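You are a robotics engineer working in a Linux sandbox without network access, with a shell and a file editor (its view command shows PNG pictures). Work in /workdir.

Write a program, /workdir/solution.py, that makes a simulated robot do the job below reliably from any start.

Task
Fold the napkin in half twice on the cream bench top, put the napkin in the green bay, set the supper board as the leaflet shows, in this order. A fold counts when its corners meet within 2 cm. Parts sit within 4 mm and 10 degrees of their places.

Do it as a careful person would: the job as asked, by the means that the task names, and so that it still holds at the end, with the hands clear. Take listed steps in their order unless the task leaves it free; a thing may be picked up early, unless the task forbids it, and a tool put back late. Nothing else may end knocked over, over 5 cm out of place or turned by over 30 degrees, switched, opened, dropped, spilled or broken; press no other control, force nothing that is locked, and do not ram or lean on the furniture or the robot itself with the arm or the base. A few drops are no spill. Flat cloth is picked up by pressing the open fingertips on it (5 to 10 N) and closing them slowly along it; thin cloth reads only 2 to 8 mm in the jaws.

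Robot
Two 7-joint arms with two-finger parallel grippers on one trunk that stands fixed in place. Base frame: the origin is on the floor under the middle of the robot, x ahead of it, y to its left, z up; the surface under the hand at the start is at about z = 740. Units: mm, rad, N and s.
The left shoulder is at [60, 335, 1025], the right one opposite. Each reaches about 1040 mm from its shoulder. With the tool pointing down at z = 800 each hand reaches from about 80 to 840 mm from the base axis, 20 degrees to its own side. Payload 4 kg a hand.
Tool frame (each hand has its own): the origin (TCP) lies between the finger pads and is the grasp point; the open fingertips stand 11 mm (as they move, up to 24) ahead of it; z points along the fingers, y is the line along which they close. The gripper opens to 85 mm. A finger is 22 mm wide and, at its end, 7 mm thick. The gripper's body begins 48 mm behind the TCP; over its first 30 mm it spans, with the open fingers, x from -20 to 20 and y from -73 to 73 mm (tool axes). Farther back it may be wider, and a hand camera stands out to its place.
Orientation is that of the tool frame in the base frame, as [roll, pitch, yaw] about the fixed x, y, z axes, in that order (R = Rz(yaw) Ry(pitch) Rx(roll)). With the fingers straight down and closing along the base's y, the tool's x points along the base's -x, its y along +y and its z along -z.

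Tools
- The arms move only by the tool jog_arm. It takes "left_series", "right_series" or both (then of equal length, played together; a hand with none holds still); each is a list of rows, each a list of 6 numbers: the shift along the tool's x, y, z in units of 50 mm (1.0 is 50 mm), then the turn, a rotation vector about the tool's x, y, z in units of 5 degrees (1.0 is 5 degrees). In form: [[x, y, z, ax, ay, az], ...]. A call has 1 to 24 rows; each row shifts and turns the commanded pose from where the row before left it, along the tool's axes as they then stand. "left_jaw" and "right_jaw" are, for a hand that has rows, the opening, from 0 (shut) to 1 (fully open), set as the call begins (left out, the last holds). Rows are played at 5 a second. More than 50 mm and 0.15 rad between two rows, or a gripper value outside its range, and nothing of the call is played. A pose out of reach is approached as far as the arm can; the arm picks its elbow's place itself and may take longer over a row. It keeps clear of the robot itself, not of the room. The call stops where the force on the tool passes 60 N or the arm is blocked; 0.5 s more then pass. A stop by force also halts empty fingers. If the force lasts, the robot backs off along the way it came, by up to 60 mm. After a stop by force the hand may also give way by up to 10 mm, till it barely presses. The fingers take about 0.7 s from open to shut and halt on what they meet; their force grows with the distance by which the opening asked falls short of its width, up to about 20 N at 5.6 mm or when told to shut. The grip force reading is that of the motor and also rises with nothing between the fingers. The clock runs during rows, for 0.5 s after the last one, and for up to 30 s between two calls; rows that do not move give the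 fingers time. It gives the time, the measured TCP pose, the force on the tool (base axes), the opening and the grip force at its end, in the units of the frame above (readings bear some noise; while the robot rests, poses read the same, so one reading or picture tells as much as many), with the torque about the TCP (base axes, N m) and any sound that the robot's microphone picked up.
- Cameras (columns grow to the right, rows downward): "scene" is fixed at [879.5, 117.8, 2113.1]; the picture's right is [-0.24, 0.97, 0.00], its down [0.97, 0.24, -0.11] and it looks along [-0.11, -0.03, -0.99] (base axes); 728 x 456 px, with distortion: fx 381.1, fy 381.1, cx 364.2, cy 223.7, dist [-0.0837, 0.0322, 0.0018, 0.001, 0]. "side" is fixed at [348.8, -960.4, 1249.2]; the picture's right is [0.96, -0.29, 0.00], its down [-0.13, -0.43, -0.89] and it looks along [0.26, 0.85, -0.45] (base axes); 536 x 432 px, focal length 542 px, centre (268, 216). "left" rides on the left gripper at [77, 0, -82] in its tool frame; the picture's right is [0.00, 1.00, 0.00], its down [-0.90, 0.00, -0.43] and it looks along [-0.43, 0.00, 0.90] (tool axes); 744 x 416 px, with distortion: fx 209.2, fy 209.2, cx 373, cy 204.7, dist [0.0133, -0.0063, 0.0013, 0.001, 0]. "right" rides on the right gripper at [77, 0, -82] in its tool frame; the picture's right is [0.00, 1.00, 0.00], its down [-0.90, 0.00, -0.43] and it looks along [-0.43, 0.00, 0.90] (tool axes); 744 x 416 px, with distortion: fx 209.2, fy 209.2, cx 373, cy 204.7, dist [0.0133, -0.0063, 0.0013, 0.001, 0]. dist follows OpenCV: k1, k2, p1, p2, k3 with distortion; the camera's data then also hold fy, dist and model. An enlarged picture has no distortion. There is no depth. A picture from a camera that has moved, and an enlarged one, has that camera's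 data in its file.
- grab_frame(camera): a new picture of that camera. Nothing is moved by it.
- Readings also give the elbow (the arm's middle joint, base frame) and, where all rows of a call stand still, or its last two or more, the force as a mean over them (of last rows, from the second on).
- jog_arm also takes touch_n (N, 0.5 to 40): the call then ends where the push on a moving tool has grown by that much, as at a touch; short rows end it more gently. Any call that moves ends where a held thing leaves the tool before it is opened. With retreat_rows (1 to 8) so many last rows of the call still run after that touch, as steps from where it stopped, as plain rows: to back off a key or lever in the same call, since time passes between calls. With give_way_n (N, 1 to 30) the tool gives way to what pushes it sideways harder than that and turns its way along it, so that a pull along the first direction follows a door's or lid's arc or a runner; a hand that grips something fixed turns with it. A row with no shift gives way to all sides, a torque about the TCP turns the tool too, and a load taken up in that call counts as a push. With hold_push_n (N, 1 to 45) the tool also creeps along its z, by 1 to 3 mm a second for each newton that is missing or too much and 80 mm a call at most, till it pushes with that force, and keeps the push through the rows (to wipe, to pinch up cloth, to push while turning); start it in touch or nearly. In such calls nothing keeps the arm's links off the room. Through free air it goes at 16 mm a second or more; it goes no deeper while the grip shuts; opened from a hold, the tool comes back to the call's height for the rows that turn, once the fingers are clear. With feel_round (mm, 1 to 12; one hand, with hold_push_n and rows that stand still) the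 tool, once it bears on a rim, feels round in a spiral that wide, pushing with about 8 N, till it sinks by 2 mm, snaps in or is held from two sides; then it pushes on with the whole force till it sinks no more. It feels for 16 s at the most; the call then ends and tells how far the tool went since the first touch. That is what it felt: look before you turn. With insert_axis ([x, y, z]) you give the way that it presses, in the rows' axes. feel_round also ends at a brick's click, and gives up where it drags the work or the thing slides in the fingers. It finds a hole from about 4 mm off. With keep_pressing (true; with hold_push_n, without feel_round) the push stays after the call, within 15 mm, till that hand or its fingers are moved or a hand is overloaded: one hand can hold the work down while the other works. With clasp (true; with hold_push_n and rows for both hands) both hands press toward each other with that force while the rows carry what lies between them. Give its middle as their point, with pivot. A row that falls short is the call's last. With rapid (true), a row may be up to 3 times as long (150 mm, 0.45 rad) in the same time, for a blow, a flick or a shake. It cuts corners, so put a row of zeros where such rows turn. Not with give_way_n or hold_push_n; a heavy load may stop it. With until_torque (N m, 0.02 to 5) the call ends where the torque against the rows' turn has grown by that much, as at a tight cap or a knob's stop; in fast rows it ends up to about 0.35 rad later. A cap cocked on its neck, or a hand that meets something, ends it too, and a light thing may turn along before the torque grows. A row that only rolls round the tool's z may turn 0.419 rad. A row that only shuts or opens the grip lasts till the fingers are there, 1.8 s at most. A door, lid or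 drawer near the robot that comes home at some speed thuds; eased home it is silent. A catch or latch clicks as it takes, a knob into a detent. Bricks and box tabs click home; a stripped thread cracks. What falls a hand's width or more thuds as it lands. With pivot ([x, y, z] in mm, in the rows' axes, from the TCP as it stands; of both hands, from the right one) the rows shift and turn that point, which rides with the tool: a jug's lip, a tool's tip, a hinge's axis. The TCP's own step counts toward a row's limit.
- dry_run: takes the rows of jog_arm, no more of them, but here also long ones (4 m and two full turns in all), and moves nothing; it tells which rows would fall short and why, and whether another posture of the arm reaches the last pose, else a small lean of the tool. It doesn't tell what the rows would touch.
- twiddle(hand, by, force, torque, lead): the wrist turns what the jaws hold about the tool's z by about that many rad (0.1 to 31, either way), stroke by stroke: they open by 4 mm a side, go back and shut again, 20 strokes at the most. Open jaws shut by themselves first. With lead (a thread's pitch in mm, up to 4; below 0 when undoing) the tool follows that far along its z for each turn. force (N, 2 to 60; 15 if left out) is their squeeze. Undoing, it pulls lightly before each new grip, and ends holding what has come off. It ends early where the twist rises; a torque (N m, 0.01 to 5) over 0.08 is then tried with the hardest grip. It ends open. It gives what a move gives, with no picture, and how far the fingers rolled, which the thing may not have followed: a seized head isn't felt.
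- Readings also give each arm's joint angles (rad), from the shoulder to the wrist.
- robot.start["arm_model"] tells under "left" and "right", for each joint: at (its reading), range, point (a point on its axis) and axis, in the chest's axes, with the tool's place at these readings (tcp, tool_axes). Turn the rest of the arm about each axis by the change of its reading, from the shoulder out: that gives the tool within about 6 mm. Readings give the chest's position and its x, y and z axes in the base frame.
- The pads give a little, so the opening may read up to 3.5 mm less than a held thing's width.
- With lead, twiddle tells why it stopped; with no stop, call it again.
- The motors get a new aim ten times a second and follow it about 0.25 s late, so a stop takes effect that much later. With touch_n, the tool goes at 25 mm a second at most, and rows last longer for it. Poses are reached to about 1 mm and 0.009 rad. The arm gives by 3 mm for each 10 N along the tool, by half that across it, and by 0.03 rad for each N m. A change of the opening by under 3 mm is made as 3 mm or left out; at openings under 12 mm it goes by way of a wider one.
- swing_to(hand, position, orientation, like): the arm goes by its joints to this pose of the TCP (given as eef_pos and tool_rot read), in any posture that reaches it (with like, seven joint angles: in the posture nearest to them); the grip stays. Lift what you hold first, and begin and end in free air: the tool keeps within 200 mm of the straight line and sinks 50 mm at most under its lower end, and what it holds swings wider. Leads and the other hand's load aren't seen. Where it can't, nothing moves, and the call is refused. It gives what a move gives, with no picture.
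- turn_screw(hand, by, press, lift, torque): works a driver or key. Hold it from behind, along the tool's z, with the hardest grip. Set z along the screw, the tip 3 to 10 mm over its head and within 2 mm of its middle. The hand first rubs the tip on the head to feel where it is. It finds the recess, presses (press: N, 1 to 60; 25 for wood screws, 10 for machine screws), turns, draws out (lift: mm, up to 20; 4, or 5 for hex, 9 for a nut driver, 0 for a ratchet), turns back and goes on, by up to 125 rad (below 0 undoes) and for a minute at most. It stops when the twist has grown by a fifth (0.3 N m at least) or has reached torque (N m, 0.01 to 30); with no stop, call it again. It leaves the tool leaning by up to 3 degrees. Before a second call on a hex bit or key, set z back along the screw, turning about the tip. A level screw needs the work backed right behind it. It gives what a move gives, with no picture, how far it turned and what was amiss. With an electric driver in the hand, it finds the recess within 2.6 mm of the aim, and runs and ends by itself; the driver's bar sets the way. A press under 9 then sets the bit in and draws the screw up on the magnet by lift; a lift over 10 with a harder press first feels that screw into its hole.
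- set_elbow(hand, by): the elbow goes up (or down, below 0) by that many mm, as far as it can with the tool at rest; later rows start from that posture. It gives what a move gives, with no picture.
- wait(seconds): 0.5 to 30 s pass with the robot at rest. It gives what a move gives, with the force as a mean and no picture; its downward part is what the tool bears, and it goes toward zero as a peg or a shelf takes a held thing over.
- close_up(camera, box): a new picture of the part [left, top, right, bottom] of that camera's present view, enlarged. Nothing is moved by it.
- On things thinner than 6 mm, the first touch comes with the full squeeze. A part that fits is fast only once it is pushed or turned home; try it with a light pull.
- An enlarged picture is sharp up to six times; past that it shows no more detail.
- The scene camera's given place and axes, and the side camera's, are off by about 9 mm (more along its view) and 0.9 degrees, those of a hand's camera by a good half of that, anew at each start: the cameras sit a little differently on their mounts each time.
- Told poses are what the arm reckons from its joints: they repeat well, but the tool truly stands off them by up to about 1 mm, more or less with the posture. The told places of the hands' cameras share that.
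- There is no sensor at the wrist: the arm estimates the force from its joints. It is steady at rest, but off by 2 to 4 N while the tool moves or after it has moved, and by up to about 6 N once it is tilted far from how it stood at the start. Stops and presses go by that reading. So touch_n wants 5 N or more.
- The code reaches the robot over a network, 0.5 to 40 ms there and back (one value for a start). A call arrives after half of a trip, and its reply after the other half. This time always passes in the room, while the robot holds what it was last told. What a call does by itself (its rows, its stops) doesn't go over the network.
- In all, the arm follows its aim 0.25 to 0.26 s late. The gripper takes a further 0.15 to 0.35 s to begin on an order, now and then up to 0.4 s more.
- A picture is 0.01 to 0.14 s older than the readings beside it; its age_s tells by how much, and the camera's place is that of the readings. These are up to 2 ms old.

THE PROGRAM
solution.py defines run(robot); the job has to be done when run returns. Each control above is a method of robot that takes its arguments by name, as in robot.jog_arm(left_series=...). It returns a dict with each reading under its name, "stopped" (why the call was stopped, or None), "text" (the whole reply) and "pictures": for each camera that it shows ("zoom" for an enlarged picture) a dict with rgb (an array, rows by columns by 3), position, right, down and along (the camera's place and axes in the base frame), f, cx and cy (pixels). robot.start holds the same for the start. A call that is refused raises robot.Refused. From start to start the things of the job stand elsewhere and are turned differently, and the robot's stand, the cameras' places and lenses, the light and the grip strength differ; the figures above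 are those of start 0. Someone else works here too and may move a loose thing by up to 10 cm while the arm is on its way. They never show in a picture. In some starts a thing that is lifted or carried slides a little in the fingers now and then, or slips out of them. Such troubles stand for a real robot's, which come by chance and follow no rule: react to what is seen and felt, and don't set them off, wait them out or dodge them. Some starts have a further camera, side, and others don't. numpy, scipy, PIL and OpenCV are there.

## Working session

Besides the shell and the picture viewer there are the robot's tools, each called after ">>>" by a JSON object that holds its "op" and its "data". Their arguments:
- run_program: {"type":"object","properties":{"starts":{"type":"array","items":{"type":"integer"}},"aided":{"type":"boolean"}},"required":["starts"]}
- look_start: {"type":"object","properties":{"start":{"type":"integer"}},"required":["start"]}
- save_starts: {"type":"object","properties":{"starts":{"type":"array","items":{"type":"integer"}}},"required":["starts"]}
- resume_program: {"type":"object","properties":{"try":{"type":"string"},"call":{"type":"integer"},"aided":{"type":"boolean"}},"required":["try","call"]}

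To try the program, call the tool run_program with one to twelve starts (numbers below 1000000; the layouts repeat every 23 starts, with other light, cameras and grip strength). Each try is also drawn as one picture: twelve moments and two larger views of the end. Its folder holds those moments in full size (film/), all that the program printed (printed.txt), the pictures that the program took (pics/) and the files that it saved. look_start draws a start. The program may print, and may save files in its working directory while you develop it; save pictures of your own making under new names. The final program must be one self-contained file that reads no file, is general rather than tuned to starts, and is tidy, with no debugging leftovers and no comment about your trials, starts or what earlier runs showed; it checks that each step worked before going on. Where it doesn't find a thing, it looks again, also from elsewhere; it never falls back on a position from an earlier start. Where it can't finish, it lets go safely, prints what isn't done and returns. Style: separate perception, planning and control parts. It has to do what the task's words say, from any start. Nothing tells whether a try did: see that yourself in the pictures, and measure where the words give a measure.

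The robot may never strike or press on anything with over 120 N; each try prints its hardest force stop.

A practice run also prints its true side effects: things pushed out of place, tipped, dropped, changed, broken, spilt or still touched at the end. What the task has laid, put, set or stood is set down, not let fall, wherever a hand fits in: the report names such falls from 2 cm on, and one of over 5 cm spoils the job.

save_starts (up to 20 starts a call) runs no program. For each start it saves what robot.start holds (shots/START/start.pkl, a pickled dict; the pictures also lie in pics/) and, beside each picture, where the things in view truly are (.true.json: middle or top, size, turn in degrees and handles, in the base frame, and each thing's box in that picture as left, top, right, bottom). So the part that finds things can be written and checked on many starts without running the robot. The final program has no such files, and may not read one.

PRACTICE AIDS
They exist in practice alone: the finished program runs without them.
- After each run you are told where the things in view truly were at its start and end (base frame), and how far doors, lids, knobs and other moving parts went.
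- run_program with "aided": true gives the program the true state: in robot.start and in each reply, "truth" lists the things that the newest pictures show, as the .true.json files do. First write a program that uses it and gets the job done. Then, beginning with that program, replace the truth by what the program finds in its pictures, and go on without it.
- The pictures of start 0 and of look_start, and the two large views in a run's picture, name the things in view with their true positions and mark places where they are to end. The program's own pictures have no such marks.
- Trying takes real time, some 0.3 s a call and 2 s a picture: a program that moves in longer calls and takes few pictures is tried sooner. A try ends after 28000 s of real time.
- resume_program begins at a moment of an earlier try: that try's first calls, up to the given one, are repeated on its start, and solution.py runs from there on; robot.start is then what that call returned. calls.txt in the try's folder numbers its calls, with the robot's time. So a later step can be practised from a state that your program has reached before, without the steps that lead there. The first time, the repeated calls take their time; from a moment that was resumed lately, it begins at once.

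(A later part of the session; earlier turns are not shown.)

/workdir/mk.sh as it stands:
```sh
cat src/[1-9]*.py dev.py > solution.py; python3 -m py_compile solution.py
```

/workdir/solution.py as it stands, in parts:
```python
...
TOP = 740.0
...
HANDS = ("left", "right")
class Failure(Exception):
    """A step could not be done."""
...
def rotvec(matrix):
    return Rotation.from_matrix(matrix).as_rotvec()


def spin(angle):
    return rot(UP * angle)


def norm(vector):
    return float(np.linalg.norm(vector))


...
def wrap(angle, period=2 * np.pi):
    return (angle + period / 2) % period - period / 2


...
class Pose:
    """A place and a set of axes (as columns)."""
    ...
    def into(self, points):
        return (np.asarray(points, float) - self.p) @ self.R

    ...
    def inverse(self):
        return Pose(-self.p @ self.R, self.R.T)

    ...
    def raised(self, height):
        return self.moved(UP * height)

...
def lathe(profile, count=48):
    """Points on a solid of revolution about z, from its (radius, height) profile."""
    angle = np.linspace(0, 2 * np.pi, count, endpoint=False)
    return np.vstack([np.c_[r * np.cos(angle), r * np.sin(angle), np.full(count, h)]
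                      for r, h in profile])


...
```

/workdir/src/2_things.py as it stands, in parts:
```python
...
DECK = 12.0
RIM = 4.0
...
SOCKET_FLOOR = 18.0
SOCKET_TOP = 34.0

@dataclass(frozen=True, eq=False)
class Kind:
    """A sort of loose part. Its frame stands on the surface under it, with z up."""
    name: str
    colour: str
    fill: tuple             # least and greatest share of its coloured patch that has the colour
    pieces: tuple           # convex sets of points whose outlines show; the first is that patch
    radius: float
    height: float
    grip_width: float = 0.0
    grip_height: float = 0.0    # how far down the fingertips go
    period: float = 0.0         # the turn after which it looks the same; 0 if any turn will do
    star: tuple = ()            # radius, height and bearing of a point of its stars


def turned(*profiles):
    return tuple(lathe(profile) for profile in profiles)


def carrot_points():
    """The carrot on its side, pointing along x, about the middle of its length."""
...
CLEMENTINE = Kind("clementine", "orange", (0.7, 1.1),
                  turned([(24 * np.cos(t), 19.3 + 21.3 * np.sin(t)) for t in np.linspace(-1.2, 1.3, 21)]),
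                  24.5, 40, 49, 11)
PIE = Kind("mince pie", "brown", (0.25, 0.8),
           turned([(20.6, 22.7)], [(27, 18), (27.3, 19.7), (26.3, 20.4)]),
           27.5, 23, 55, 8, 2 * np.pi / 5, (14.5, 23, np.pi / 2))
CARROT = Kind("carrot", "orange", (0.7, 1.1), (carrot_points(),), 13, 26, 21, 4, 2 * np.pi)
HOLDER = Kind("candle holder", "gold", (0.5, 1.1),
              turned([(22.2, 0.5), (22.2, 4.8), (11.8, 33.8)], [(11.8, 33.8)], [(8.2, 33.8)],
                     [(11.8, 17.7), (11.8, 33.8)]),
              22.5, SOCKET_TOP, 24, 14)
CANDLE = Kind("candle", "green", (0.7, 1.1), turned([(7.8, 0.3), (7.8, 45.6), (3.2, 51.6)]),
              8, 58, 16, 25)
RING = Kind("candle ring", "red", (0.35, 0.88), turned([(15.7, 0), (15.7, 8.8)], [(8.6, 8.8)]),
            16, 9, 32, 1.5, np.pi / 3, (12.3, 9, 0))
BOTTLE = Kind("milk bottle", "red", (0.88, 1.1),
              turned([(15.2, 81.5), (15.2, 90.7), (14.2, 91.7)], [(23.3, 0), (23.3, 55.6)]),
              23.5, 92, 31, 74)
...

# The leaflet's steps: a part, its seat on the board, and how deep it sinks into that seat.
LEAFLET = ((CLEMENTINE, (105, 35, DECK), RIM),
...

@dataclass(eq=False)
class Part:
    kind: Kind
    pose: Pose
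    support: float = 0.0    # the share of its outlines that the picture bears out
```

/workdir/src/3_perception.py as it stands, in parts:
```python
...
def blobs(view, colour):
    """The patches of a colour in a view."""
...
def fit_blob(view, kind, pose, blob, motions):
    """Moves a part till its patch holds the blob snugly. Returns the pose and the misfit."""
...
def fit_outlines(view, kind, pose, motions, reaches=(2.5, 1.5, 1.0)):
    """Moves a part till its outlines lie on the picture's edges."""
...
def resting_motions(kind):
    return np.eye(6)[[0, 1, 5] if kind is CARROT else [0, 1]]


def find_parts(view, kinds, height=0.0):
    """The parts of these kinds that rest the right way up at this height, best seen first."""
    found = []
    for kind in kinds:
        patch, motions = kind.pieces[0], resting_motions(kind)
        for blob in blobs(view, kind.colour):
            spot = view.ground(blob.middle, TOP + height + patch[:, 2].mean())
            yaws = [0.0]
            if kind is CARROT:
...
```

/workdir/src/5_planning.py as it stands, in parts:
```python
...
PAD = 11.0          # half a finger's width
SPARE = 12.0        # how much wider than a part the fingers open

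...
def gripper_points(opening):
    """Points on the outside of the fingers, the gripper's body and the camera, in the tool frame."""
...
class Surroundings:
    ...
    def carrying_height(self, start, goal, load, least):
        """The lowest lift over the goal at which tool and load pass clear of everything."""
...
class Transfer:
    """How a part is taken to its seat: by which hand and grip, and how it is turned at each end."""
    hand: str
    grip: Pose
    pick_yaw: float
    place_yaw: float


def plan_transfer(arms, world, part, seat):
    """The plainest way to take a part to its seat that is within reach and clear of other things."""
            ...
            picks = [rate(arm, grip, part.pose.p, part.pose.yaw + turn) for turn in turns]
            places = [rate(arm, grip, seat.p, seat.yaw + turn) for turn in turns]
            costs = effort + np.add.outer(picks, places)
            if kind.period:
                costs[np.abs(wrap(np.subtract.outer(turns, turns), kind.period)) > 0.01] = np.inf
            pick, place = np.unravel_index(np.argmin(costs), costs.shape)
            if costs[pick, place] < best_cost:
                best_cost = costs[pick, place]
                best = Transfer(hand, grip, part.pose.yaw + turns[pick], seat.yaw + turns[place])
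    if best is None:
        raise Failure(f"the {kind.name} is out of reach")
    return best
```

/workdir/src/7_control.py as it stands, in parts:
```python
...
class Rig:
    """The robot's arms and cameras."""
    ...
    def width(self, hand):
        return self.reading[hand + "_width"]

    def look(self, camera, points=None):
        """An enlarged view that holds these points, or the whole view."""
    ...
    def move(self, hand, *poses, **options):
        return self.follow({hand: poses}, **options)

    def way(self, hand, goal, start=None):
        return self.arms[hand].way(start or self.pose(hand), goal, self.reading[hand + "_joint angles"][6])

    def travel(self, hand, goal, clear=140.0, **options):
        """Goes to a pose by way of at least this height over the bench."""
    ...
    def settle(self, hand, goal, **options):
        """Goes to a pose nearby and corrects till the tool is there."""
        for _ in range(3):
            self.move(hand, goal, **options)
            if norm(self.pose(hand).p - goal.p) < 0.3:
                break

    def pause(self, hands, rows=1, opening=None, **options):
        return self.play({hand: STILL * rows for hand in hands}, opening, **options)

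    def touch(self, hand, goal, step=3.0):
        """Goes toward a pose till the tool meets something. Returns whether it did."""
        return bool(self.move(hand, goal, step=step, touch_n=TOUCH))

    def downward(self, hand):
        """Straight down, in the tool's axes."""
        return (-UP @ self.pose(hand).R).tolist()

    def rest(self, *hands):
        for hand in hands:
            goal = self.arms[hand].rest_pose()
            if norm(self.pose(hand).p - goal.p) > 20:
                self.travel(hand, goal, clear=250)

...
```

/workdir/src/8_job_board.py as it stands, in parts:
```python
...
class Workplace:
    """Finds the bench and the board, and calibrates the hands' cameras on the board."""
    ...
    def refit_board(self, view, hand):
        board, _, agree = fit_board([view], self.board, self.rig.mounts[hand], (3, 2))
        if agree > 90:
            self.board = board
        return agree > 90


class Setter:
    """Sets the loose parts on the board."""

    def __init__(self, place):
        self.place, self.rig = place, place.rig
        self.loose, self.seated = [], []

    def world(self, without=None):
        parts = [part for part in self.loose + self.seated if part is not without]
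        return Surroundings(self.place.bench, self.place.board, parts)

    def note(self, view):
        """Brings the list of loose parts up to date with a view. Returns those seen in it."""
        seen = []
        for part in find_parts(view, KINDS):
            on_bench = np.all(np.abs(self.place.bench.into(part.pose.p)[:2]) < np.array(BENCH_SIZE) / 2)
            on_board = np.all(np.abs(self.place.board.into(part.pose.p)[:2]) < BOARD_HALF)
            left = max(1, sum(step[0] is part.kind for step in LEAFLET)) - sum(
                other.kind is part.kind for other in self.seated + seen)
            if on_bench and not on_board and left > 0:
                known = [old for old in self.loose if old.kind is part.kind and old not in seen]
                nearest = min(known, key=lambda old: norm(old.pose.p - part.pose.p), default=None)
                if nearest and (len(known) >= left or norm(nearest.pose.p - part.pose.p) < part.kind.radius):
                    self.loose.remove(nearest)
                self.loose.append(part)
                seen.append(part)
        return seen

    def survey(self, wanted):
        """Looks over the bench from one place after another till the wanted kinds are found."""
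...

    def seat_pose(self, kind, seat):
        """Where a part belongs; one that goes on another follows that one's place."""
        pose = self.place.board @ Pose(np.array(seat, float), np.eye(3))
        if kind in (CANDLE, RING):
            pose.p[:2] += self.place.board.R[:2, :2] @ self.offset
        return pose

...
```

View /workdir/v/m.png

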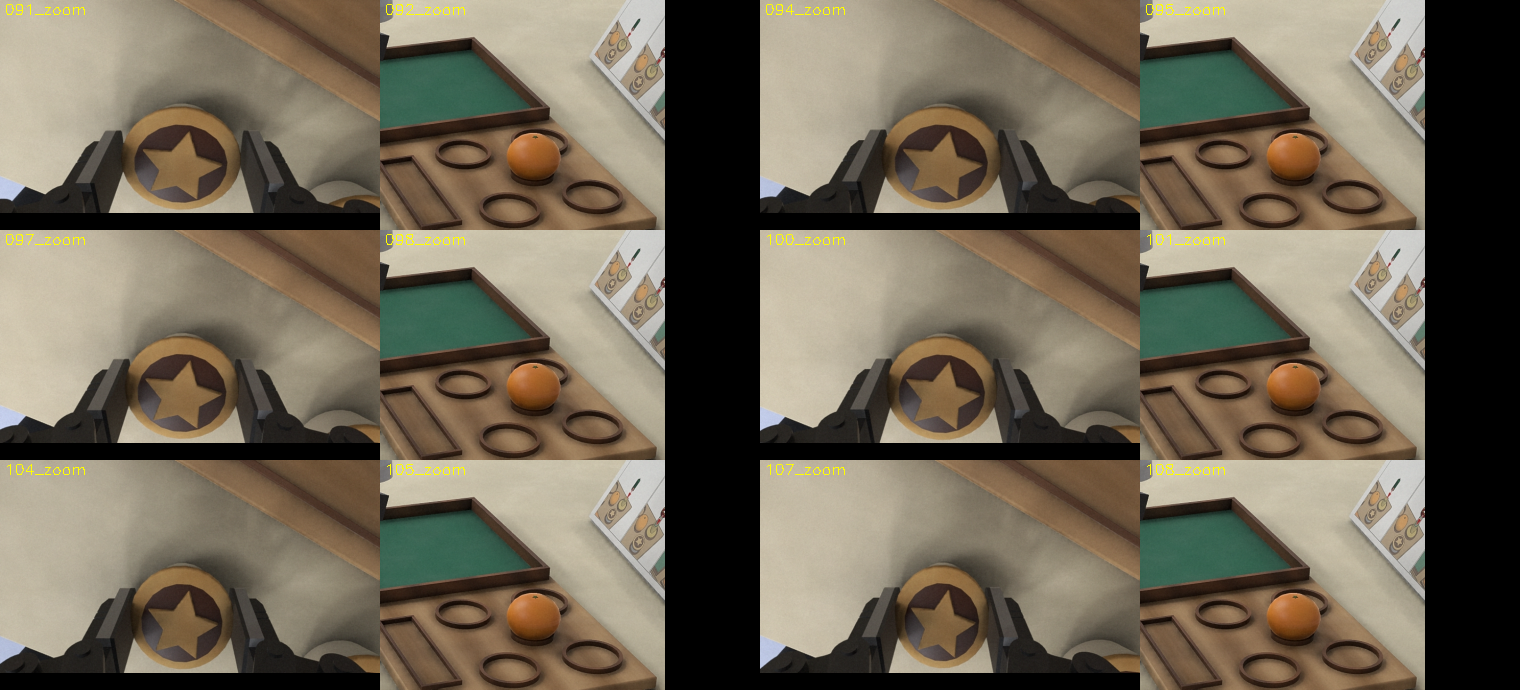

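```bash
cd /workdir && python - <<'E'
p='src/7_control.py'; s=open(p).read()
s=s.replace('''    def touch(self, hand, goal, step=3.0):''','''    def grip(self, hands, opening, **options):
        """Sends the fingers to an opening and waits till they have come to rest."""
        self.pause(hands, 4, opening, **options)
        for _ in range(8):
            before = [self.width(hand) for hand in hands]
            self.pause(hands, 2, **options)
            if np.allclose([self.width(hand) for hand in hands], before, atol=0.35):
                break

    def touch(self, hand, goal, step=3.0):''')
open(p,'w').write(s)

p='src/8_job_board.py'; s=open(p).read()
i=s.index('    def seat_pose(self, kind, seat):')
s=s[:i]+'''    def seat_pose(self, step):
        """Where a part belongs; one that goes on another follows that one's place."""
        pose = self.place.board @ Pose(np.array(step.seat, float), np.eye(3))
        if step.kind in (CANDLE, RING):
            pose.p[:2] = self.seated[-1].pose.out([0, 0, 25])[:2]
        return pose

    def sight(self, hand, part, reach=12.0):
        """A close look at a part where it is thought to be."""
        kind = part.kind
        view = self.rig.look(hand, surround(part, reach + 5))
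        found = [other for other in find_parts(view, [kind], part.pose.p[2] - TOP)
                 if norm(other.pose.p - part.pose.p) < reach]
        return found[0] if found else None

    def approach(self, step):
        """Brings a hand over the part, as it lies when the hand gets there. Returns part and plan."""
        rig, kind = self.rig, step.kind
        for _ in range(6):
            if not any(part.kind is kind for part in self.loose):
                self.survey([kind])
            seat = self.seat_pose(step)
            part = min((part for part in self.loose if part.kind is kind),
                       key=lambda part: norm(part.pose.p - seat.p), default=None)
            if part is None:
                break
            plan = plan_transfer(rig.arms, self.world(part), part, seat)
            rig.rest(*(hand for hand in HANDS if hand != plan.hand))
            rig.travel(plan.hand, plan.grasp(part).raised(HOVER), opening=kind.grip_width + SPARE)
            rig.pause([plan.hand])
            self.loose.remove(part)
            self.note(rig.look(plan.hand, part.pose.p + lathe(((135, 0),), 8)))
            close = self.sight(plan.hand, part)
            DBG("  approach", kind.name, plan.hand, close and (close.pose.p - part.pose.p, round(close.support, 2)))
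            if close is not None:
                self.loose = [other for other in self.loose if norm(other.pose.p - close.pose.p) > kind.radius]
                self.loose.append(close)
                return close, plan_transfer({plan.hand: rig.arms[plan.hand]}, self.world(close), close, seat)
        raise Failure(f"the {kind.name} was not found")

    def pick(self, step):
        """Takes hold of a part. Returns the hold, or None if that failed."""
        rig, kind = self.rig, step.kind
        part, plan = self.approach(step)
        hand = plan.hand
        rig.travel(hand, plan.grasp(part).raised(HOVER), clear=0)
        rig.move(hand, plan.grasp(part).raised(kind.height - kind.grip_height + 10), step=30)
        rig.pause([hand])
        seen = self.sight(hand, part, 4.0)
        if seen is not None:
            rig.touch(hand, plan.grasp(seen), step=4)
        if seen is not None and norm(rig.pose(hand).p - plan.grasp(seen).p) < 4:
            rig.settle(hand, plan.grasp(seen))
            rig.grip([hand], kind.grip_width - 10)
            hold = self.measure_hold(plan, seen)
            if hold is not None:
                self.loose.remove(part)
                return hold
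        DBG("  pick failed", seen is not None, rig.width(hand), seen and rig.pose(hand).p - plan.grasp(seen).p)
        self.let_go(hand, kind)
        return None

    def measure_hold(self, plan, part):
        """How a part that still rests on its surface sits between the closed fingers."""
        rig, hand, kind = self.rig, plan.hand, part.kind
        tool = rig.pose(hand)
        if kind is not PIE and abs(rig.width(hand) + 1 - kind.grip_width) > 4:
            return None
        pose = Pose(part.pose.p, spin(plan.pick_yaw))
        shape = squeezed(kind, tool.R[:, 1] @ pose.R, rig.width(hand))
        view = rig.look(hand, surround(part, 12))
        rested = fit_outlines(view, shape, pose, resting_motions(kind))
        DBG("  hold", rig.width(hand), tool.R.T @ (rested.pose.p - pose.p), round(rested.support, 2))
        if rested.support < 0.4:
            return None
        seen = fit_outlines(view, shape, rested.pose, sliding_motions(kind, tool))
        return Hold(plan, shape, tool.inverse() @ rested.pose, tool.inverse() @ seen.pose)

    def still_held(self, hold):
        """Looks at the part in the hand, and takes in how far it has slid."""
        rig, hand = self.rig, hold.plan.hand
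        rig.pause([hand])
        tool = rig.pose(hand)
        before = Part(hold.shape, tool @ hold.seen)
        now = track_part(rig.look(hand, surround(before, 16)), before, sliding_motions(hold.plan.kind, tool))
        slide = tool.inverse() @ now.pose @ hold.seen.inverse()
        middle = hold.seen.out(hold.shape.pieces[0].mean(0))
        DBG("  held", rig.width(hand), slide.out(middle) - middle, np.degrees(rotvec(slide.R)), round(now.support, 2))
        if now.support < 0.4:
            return False
        if norm(slide.out(middle) - middle) > 1.0 or norm(rotvec(slide.R)) > 0.04:
            hold.pose, hold.seen = slide @ hold.pose, slide @ hold.seen
        return True

    def let_go(self, hand, kind):
        self.rig.grip([hand], kind.grip_width + SPARE)
        self.rig.move(hand, self.rig.pose(hand).raised(HOVER), step=20)
        self.rig.pause([hand])

    def put(self, step, hold):
        """Carries a part low over the bench and lowers it into its seat. Returns whether it got there."""
        rig, hand, kind = self.rig, hold.plan.hand, step.kind
        turn = hold.plan.place_yaw - self.place.board.yaw

        def target():
            seat = self.seat_pose(step)
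            return Pose(seat.p, spin(seat.yaw + turn)) @ hold.pose.inverse()

        def carry(*poses, **options):
            return not rig.move(hand, *poses, **options) or self.still_held(hold)

        start = rig.pose(hand)
        load = np.vstack([gripper_points(kind.grip_width), hold.pose.out(footprint(kind))])
        lift = self.world().carrying_height(start, target(), load, step.sink + 14)
        hover = target().raised(lift)
        DBG("  lift", hover.p[2] - start.p[2])
        rig.move(hand, start.raised(12), step=6)
        if not (self.still_held(hold) and carry(Pose(np.r_[start.p[:2], hover.p[2]], start.R), step=15)
                and carry(*rig.way(hand, hover), target().raised(step.sink + 14), step=35)):
            return False
        rig.pause([hand])
        self.place.refit_board(rig.look(hand, self.seat_pose(step).p + lathe(((85, 0),), 8)), hand)
        if not self.still_held(hold):
            return False
        rig.settle(hand, target().raised(step.sink + 3), step=12)
        rig.touch(hand, target().raised(-2.0), step=1.5 if step.sink < 10 else 2.5)
        gap = rig.pose(hand).p[2] - target().p[2]
        DBG("  gap", rig.pose(hand).p - target().p, rig.reading[hand + "_ft_force"])
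        if gap > 2.2 and kind is not CARROT:
            rig.pause([hand], 3, hold_push_n=9, feel_round=3, insert_axis=rig.downward(hand))
            DBG("  felt", rig.pose(hand).p - target().p, rig.reading["text"][:200])
        return True

    def set_part(self, step):
        for _ in range(5):
            hold = self.pick(step)
            if hold is None:
                continue
            arrived = self.put(step, hold)
            self.let_go(hold.plan.hand, step.kind)
            goal = Part(step.kind, self.seat_pose(step))
            part = self.sight(hold.plan.hand, goal) if arrived else None
            DBG(step.kind.name, self.rig.reading["time"], arrived, part and (goal.pose.into(part.pose.p), round(np.degrees(wrap(part.pose.yaw - goal.pose.yaw, step.kind.period or 1e-6))), round(part.support, 2)))
            if arrived:
                self.seated.append(part or goal)
                return
        raise Failure(f"the {step.kind.name} could not be set in its place")

    def set_board(self):
        self.survey([step.kind for step in LEAFLET])
        for step in LEAFLET:
            self.set_part(step)


'''
s=s.replace("sum(step[0] is part.kind for step in LEAFLET)","sum(step.kind is part.kind for step in LEAFLET)")
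s=s.replace('''class Setter:
''','''@dataclass
class Hold:
    """A part in a hand: its pose in the tool, and that pose as the hand's camera alone would have it."""
    plan: Transfer
    shape: Kind
    pose: Pose
    seen: Pose


class Setter:
''')
open(p,'w').write(s)

p='src/2_things.py'; s=open(p).read()
i=s.index("# The leaflet's steps"); j=s.index('@dataclass(eq=False)\nclass Part')
s=s[:i]+'''
@dataclass(frozen=True, eq=False)
class Step:
    """A step of the leaflet: a part, its seat on the board, and how deep it sinks into that seat."""
    kind: Kind
    seat: tuple
    sink: float = RIM


LEAFLET = (Step(CLEMENTINE, (105, 35, DECK)),
           Step(PIE, (50, -12, DECK)),
           Step(PIE, (160, -12, DECK)),
           Step(CARROT, (105, -78, DECK)),
           Step(HOLDER, (160, 68, DECK)),
           Step(CANDLE, (160, 68, DECK + SOCKET_FLOOR), SOCKET_TOP - SOCKET_FLOOR),
           Step(RING, (160, 68, DECK + SOCKET_TOP), SOCKET_FLOOR + CANDLE.height - SOCKET_TOP),
           Step(BOTTLE, (50, 68, DECK)))


'''+s[j:].rstrip()+'''


def footprint(kind):
    """Points round the underside of a part."""
    return kind.pieces[0][::6] if kind is CARROT else lathe(((kind.radius, 0),), 12)


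def squeezed(kind, axis, width):
    """The shape of a part between fingers that close along this axis: a pie gives, the others don't."""
    give = max(0.0, 1 - (width + 1.5) / kind.grip_width) if kind is PIE else 0.0
    return replace(kind, pieces=tuple(piece - give * np.outer(piece @ axis, axis) for piece in kind.pieces))


'''
open(p,'w').write(s)

p='src/3_perception.py'; s=open(p).read()
s=s.replace('''def find_parts(view, kinds''','''def sliding_motions(kind, tool):
    """How a part can move between a tool's fingers."""
    shifts = np.c_[tool.R.T, np.zeros((3, 3))]
    return shifts if kind is CLEMENTINE else np.vstack([shifts, np.r_[0, 0, 0, tool.R[:, 1]]])


def surround(part, margin):
    """Points that enclose a part with this much to spare."""
    return part.pose.out(np.vstack(part.kind.pieces))[::4, None] + lathe(((margin, 0),), 4)


def track_part(view, part, motions):
    """Follows a part that may have moved a little, or a good deal, since it was last seen."""
    kind = part.kind
    best = fit_outlines(view, kind, part.pose, motions)
    if best.support < 0.75:
        for blob in blobs(view, kind.colour):
            pose, misfit = fit_blob(view, kind, part.pose, blob, motions)
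            if misfit < 1.5 and norm(pose.p - part.pose.p) < 25:
                best = max(best, fit_outlines(view, kind, pose, motions), key=lambda fit: fit.support)
    return best


def find_parts(view, kinds''')
open(p,'w').write(s)

p='src/5_planning.py'; s=open(p).read()
s=s.replace('''    hand: str
    grip: Pose
    pick_yaw: float
    place_yaw: float
''','''    kind: Kind
    hand: str
    grip: Pose
    pick_yaw: float
    place_yaw: float

    def grasp(self, part):
        return Pose(part.pose.p, spin(self.pick_yaw)) @ self.grip
''').replace("Transfer(hand, grip,","Transfer(kind, hand, grip,").replace('''SPARE = 12.0 ''','''HOVER = 75.0        # how far over its grasp a hand stops to look
SPARE = 12.0 ''')
open(p,'w').write(s)
E
cat > dev.py <<'E'
def DBG(*a): print(*a)
class Spy:
    def __init__(s, robot): s.r = robot; s.start = robot.start; s.Refused = robot.Refused; s.truth = robot.start.get('truth'); s.n = 0
    def __getattr__(s, name):
        def call(**k):
            out = getattr(s.r, name)(**k); s.n += 1
            if out.get('truth'): s.truth = out['truth']
            if out.get('stopped') and 'as much as was asked' not in out['stopped']: print('   STOP', s.n, out['stopped'][11:80])
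            return out
        return call
def run(robot):
    np.set_printoptions(precision=1, suppress=True, legacy='1.25')
    rig = Rig(Spy(robot))
    place = Workplace(rig)
    Setter(place).set_board()
    rig.rest(*HANDS)
E
sh mk.sh; python -m pyflakes solution.py 2>/dev/null | head
```

```text
(no output)
```

>>> {"op": "run_program", "data": {"starts": [0], "aided": true}}

```text
start 0: the program ran to its end; ended at 320 s after 319 calls; force stops 0; side effects: none; picture: runs/035_start0/film.png
truly, at the start (base frame, mm): napkin middle [689.0, 391.0, 754.0], its own corners [[719.0, 417.0, 740.0], [767.0, 352.0, 741.0], [667.0, 270.0, 744.0], [620.0, 516.0, 741.0]], 35% lying open; cream bench top top [840.0, 130.0, 740.0], turned -90.0 degrees; green bay top [730.0, 60.0, 752.0], turned -90.0 degrees; milk bottle middle [681.0, -400.0, 786.0], turned -165.0 degrees; candle holder middle [556.0, 103.0, 757.0], turned 154.0 degrees; clementine middle [570.0, 15.0, 760.0], turned -110.0 degrees; mince pie middle [563.0, -109.0, 751.0], turned -1.0 degrees; mince pie middle [565.0, -211.0, 751.0], turned -168.0 degrees; candle middle [641.0, -319.0, 766.0], turned 61.0 degrees; candle ring middle [579.0, 197.0, 744.0], turned -71.0 degrees; carrot middle [768.0, -303.0, 749.0], turned 20.0 degrees; candle rest middle [555.0, -290.0, 748.0], turned -90.0 degrees; supper board middle [730.0, -40.0, 753.0], turned -90.0 degrees
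truly, at the end (base frame, mm): napkin middle [689.0, 391.0, 754.0], its own corners [[719.0, 417.0, 740.0], [767.0, 352.0, 741.0], [667.0, 270.0, 744.0], [620.0, 516.0, 741.0]], 35% lying open; cream bench top top [840.0, 130.0, 740.0], turned -90.0 degrees; green bay top [730.0, 60.0, 752.0], turned -90.0 degrees; milk bottle middle [798.0, -91.0, 798.0], turned -141.0 degrees; candle holder middle [798.0, -200.0, 769.0], turned 102.0 degrees; clementine middle [765.0, -145.0, 772.0], turned -128.0 degrees; mince pie middle [718.0, -90.0, 763.0], turned 55.0 degrees; mince pie middle [719.0, -200.0, 763.0], turned -162.0 degrees; candle middle [798.0, -201.0, 796.0], turned 72.0 degrees; candle ring middle [799.0, -201.0, 790.0], turned -89.0 degrees; carrot middle [652.0, -144.0, 761.0], turned -89.0 degrees
7.1 [-0.3 -0.2  0.2] [-0.  0.  0.] 0.98
  held 47.1 [-0.   0.2  0.2] [ 0. -0. -0.] 0.78
  gap [ 0.5 -0.6 -0.1] [-2.2, 1.6, 3.4]
clementine 85.4 True (array([0.2, 0.3, 0. ]), 0, 1.0)
  approach mince pie right (array([-1. , -0.1,  0. ]), 1.0)
   STOP 82 row 2 (right hand): the held thing left the tool; the commanded pose 
  hold 46.0 [0.1 0.2 0. ] 0.97
  lift 30.0
  held 46.0 [-0.4  0.1  0.2] [-0. -0.  0.] 0.97
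  held 46.0 [-0.4 -0.3  0.3] [-0.  -0.1  0. ] 0.96
  gap [-0.1  0.4 -0.2] [-1.3, 1.6, 3.1]
mince pie 118.9 True (array([-0.5,  0.1,  0. ]), 1, 0.82)
  approach mince pie right (array([-1.1, -0.2,  0. ]), 1.0)
  hold 45.3 [-0.  -0.5 -0. ] 0.86
  lift 30.0
  held 45.3 [-0.2  0.1  0. ] [ 0.  0. -0.] 0.97
  held 45.3 [ 0.   0.1 -0.1] [ 0.  -0.1 -0. ] 0.93
  gap [ 0.7  0.3 -0.1] [0.3, 1.7, 2.3]
mince pie 148.0 True (array([0. , 0.4, 0. ]), 0, 0.73)
  approach carrot right (array([0.4, 0.7, 0. ]), 1.0)
  hold 20.5 [ 0.3 -0.9  0. ] 0.77
  lift 54.0
  held 20.5 [-0.6  0.1 -0.3] [-0.  -0.2  0. ] 0.88
  held 20.5 [ 0.5  0.3 -2. ] [ 0.   2.4 -0. ] 0.85
  gap [0.1 0.6 2.3] [-1.5, 1.7, 2.6]
carrot 176.2 True (array([-0.7, -0.2,  0. ]), 1, 0.97)
  approach candle holder right (array([-0.4, -0. ,  0. ]), 0.97)
  pick failed False 36.1 None
  approach candle holder right None
  approach candle holder right (array([-0.6, -0.2,  0. ]), 0.97)
  hold 23.9 [0.  0.1 0. ] 0.88
  lift 70.0
  held 23.9 [-0.1 -0.2  0.1] [ 0.  0. -0.] 0.88
  held 23.9 [ 0.3 -0.3 -0.3] [ 0.  -0.3  0. ] 0.87
  gap [ 0.  -0.3  0.2] [0.0, 0.7, 2.3]
candle holder 221.4 True (array([0.5, 0.3, 0. ]), 0, 0.91)
  approach candle right (array([0.8, 1.1, 0. ]), 0.88)
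  hold 16.1 [-0.6 -0.3 -0.1] 0.82
  lift 60.0
  held 16.1 [ 0.5 -0.2  0.1] [ 0.  -0.3  0. ] 0.9
  held 16.1 [ 0.4 -0.4  0.2] [0.  0.2 0. ] 0.88
  gap [ 0.1 -0.2 -0.1] [-1.6, 1.7, 3.8]
candle 251.8 True (array([0.3, 0.2, 0. ]), 0, 0.75)
  approach candle ring right (array([-1.1,  0.2,  0. ]), 0.9)
  hold 31.3 [-0.3 -1.5 -0.1] 0.87
  lift 102.0
  held 31.3 [ 0.4 -0.1 -0.1] [ 0.  -0.6 -0. ] 0.88
  held 31.3 [ 0.1  0.1 -0.2] [-0.  -0.7  0. ] 0.87
  gap [ 0.3 -0.1 -0.2] [-2.2, 0.6, 0.3]
candle ring 284.4 True (array([0.2, 0.6, 0. ]), 1, 0.7)
  approach milk bottle right (array([0.6, 0.3, 0. ]), 0.78)
  hold 30.8 [-0.1 -0.4 -0. ] 0.78
  lift 101.99999999999989
  held 30.8 [ 0.1 -0.4 -0.2] [0. 0. 0.] 0.76
  held 30.8 [ 0.  -0.5  0.3] [-0.  0.  0.] 0.78
  gap [ 0.6 -0.1 -0.1] [-2.5, 0.2, 1.0]
milk bottle 315.0 True (array([0.3, 0.2, 0. ]), 0, 0.83)
```

```bash
cd /workdir && cat > dev.py <<'E'
LOG = open('log.txt', 'w')
def DBG(*a): print(*a, file=LOG, flush=True)
class Spy:
    def __init__(s, robot): s.r = robot; s.start = robot.start; s.Refused = robot.Refused; s.truth = robot.start.get('truth'); s.n = 0
    def __getattr__(s, name):
        def call(**k):
            out = getattr(s.r, name)(**k); s.n += 1
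            if out.get('truth'): s.truth = out['truth']
            if out.get('stopped') and 'as much as was asked' not in out['stopped']: DBG('   STOP', s.n, out['stopped'][11:110])
            for key in out:
                if 'sound' in key or 'micro' in key or 'heard' in key: DBG('   SOUND', s.n, key, out[key])
            return out
        return call
def run(robot):
    np.set_printoptions(precision=1, suppress=True, legacy='1.25')
    rig = Rig(Spy(robot))
    try:
        place = Workplace(rig)
        Setter(place).set_board()
    except Failure as e:
        print(e)
    rig.rest(*HANDS)
E
sh mk.sh
```

```text
(no output)
```

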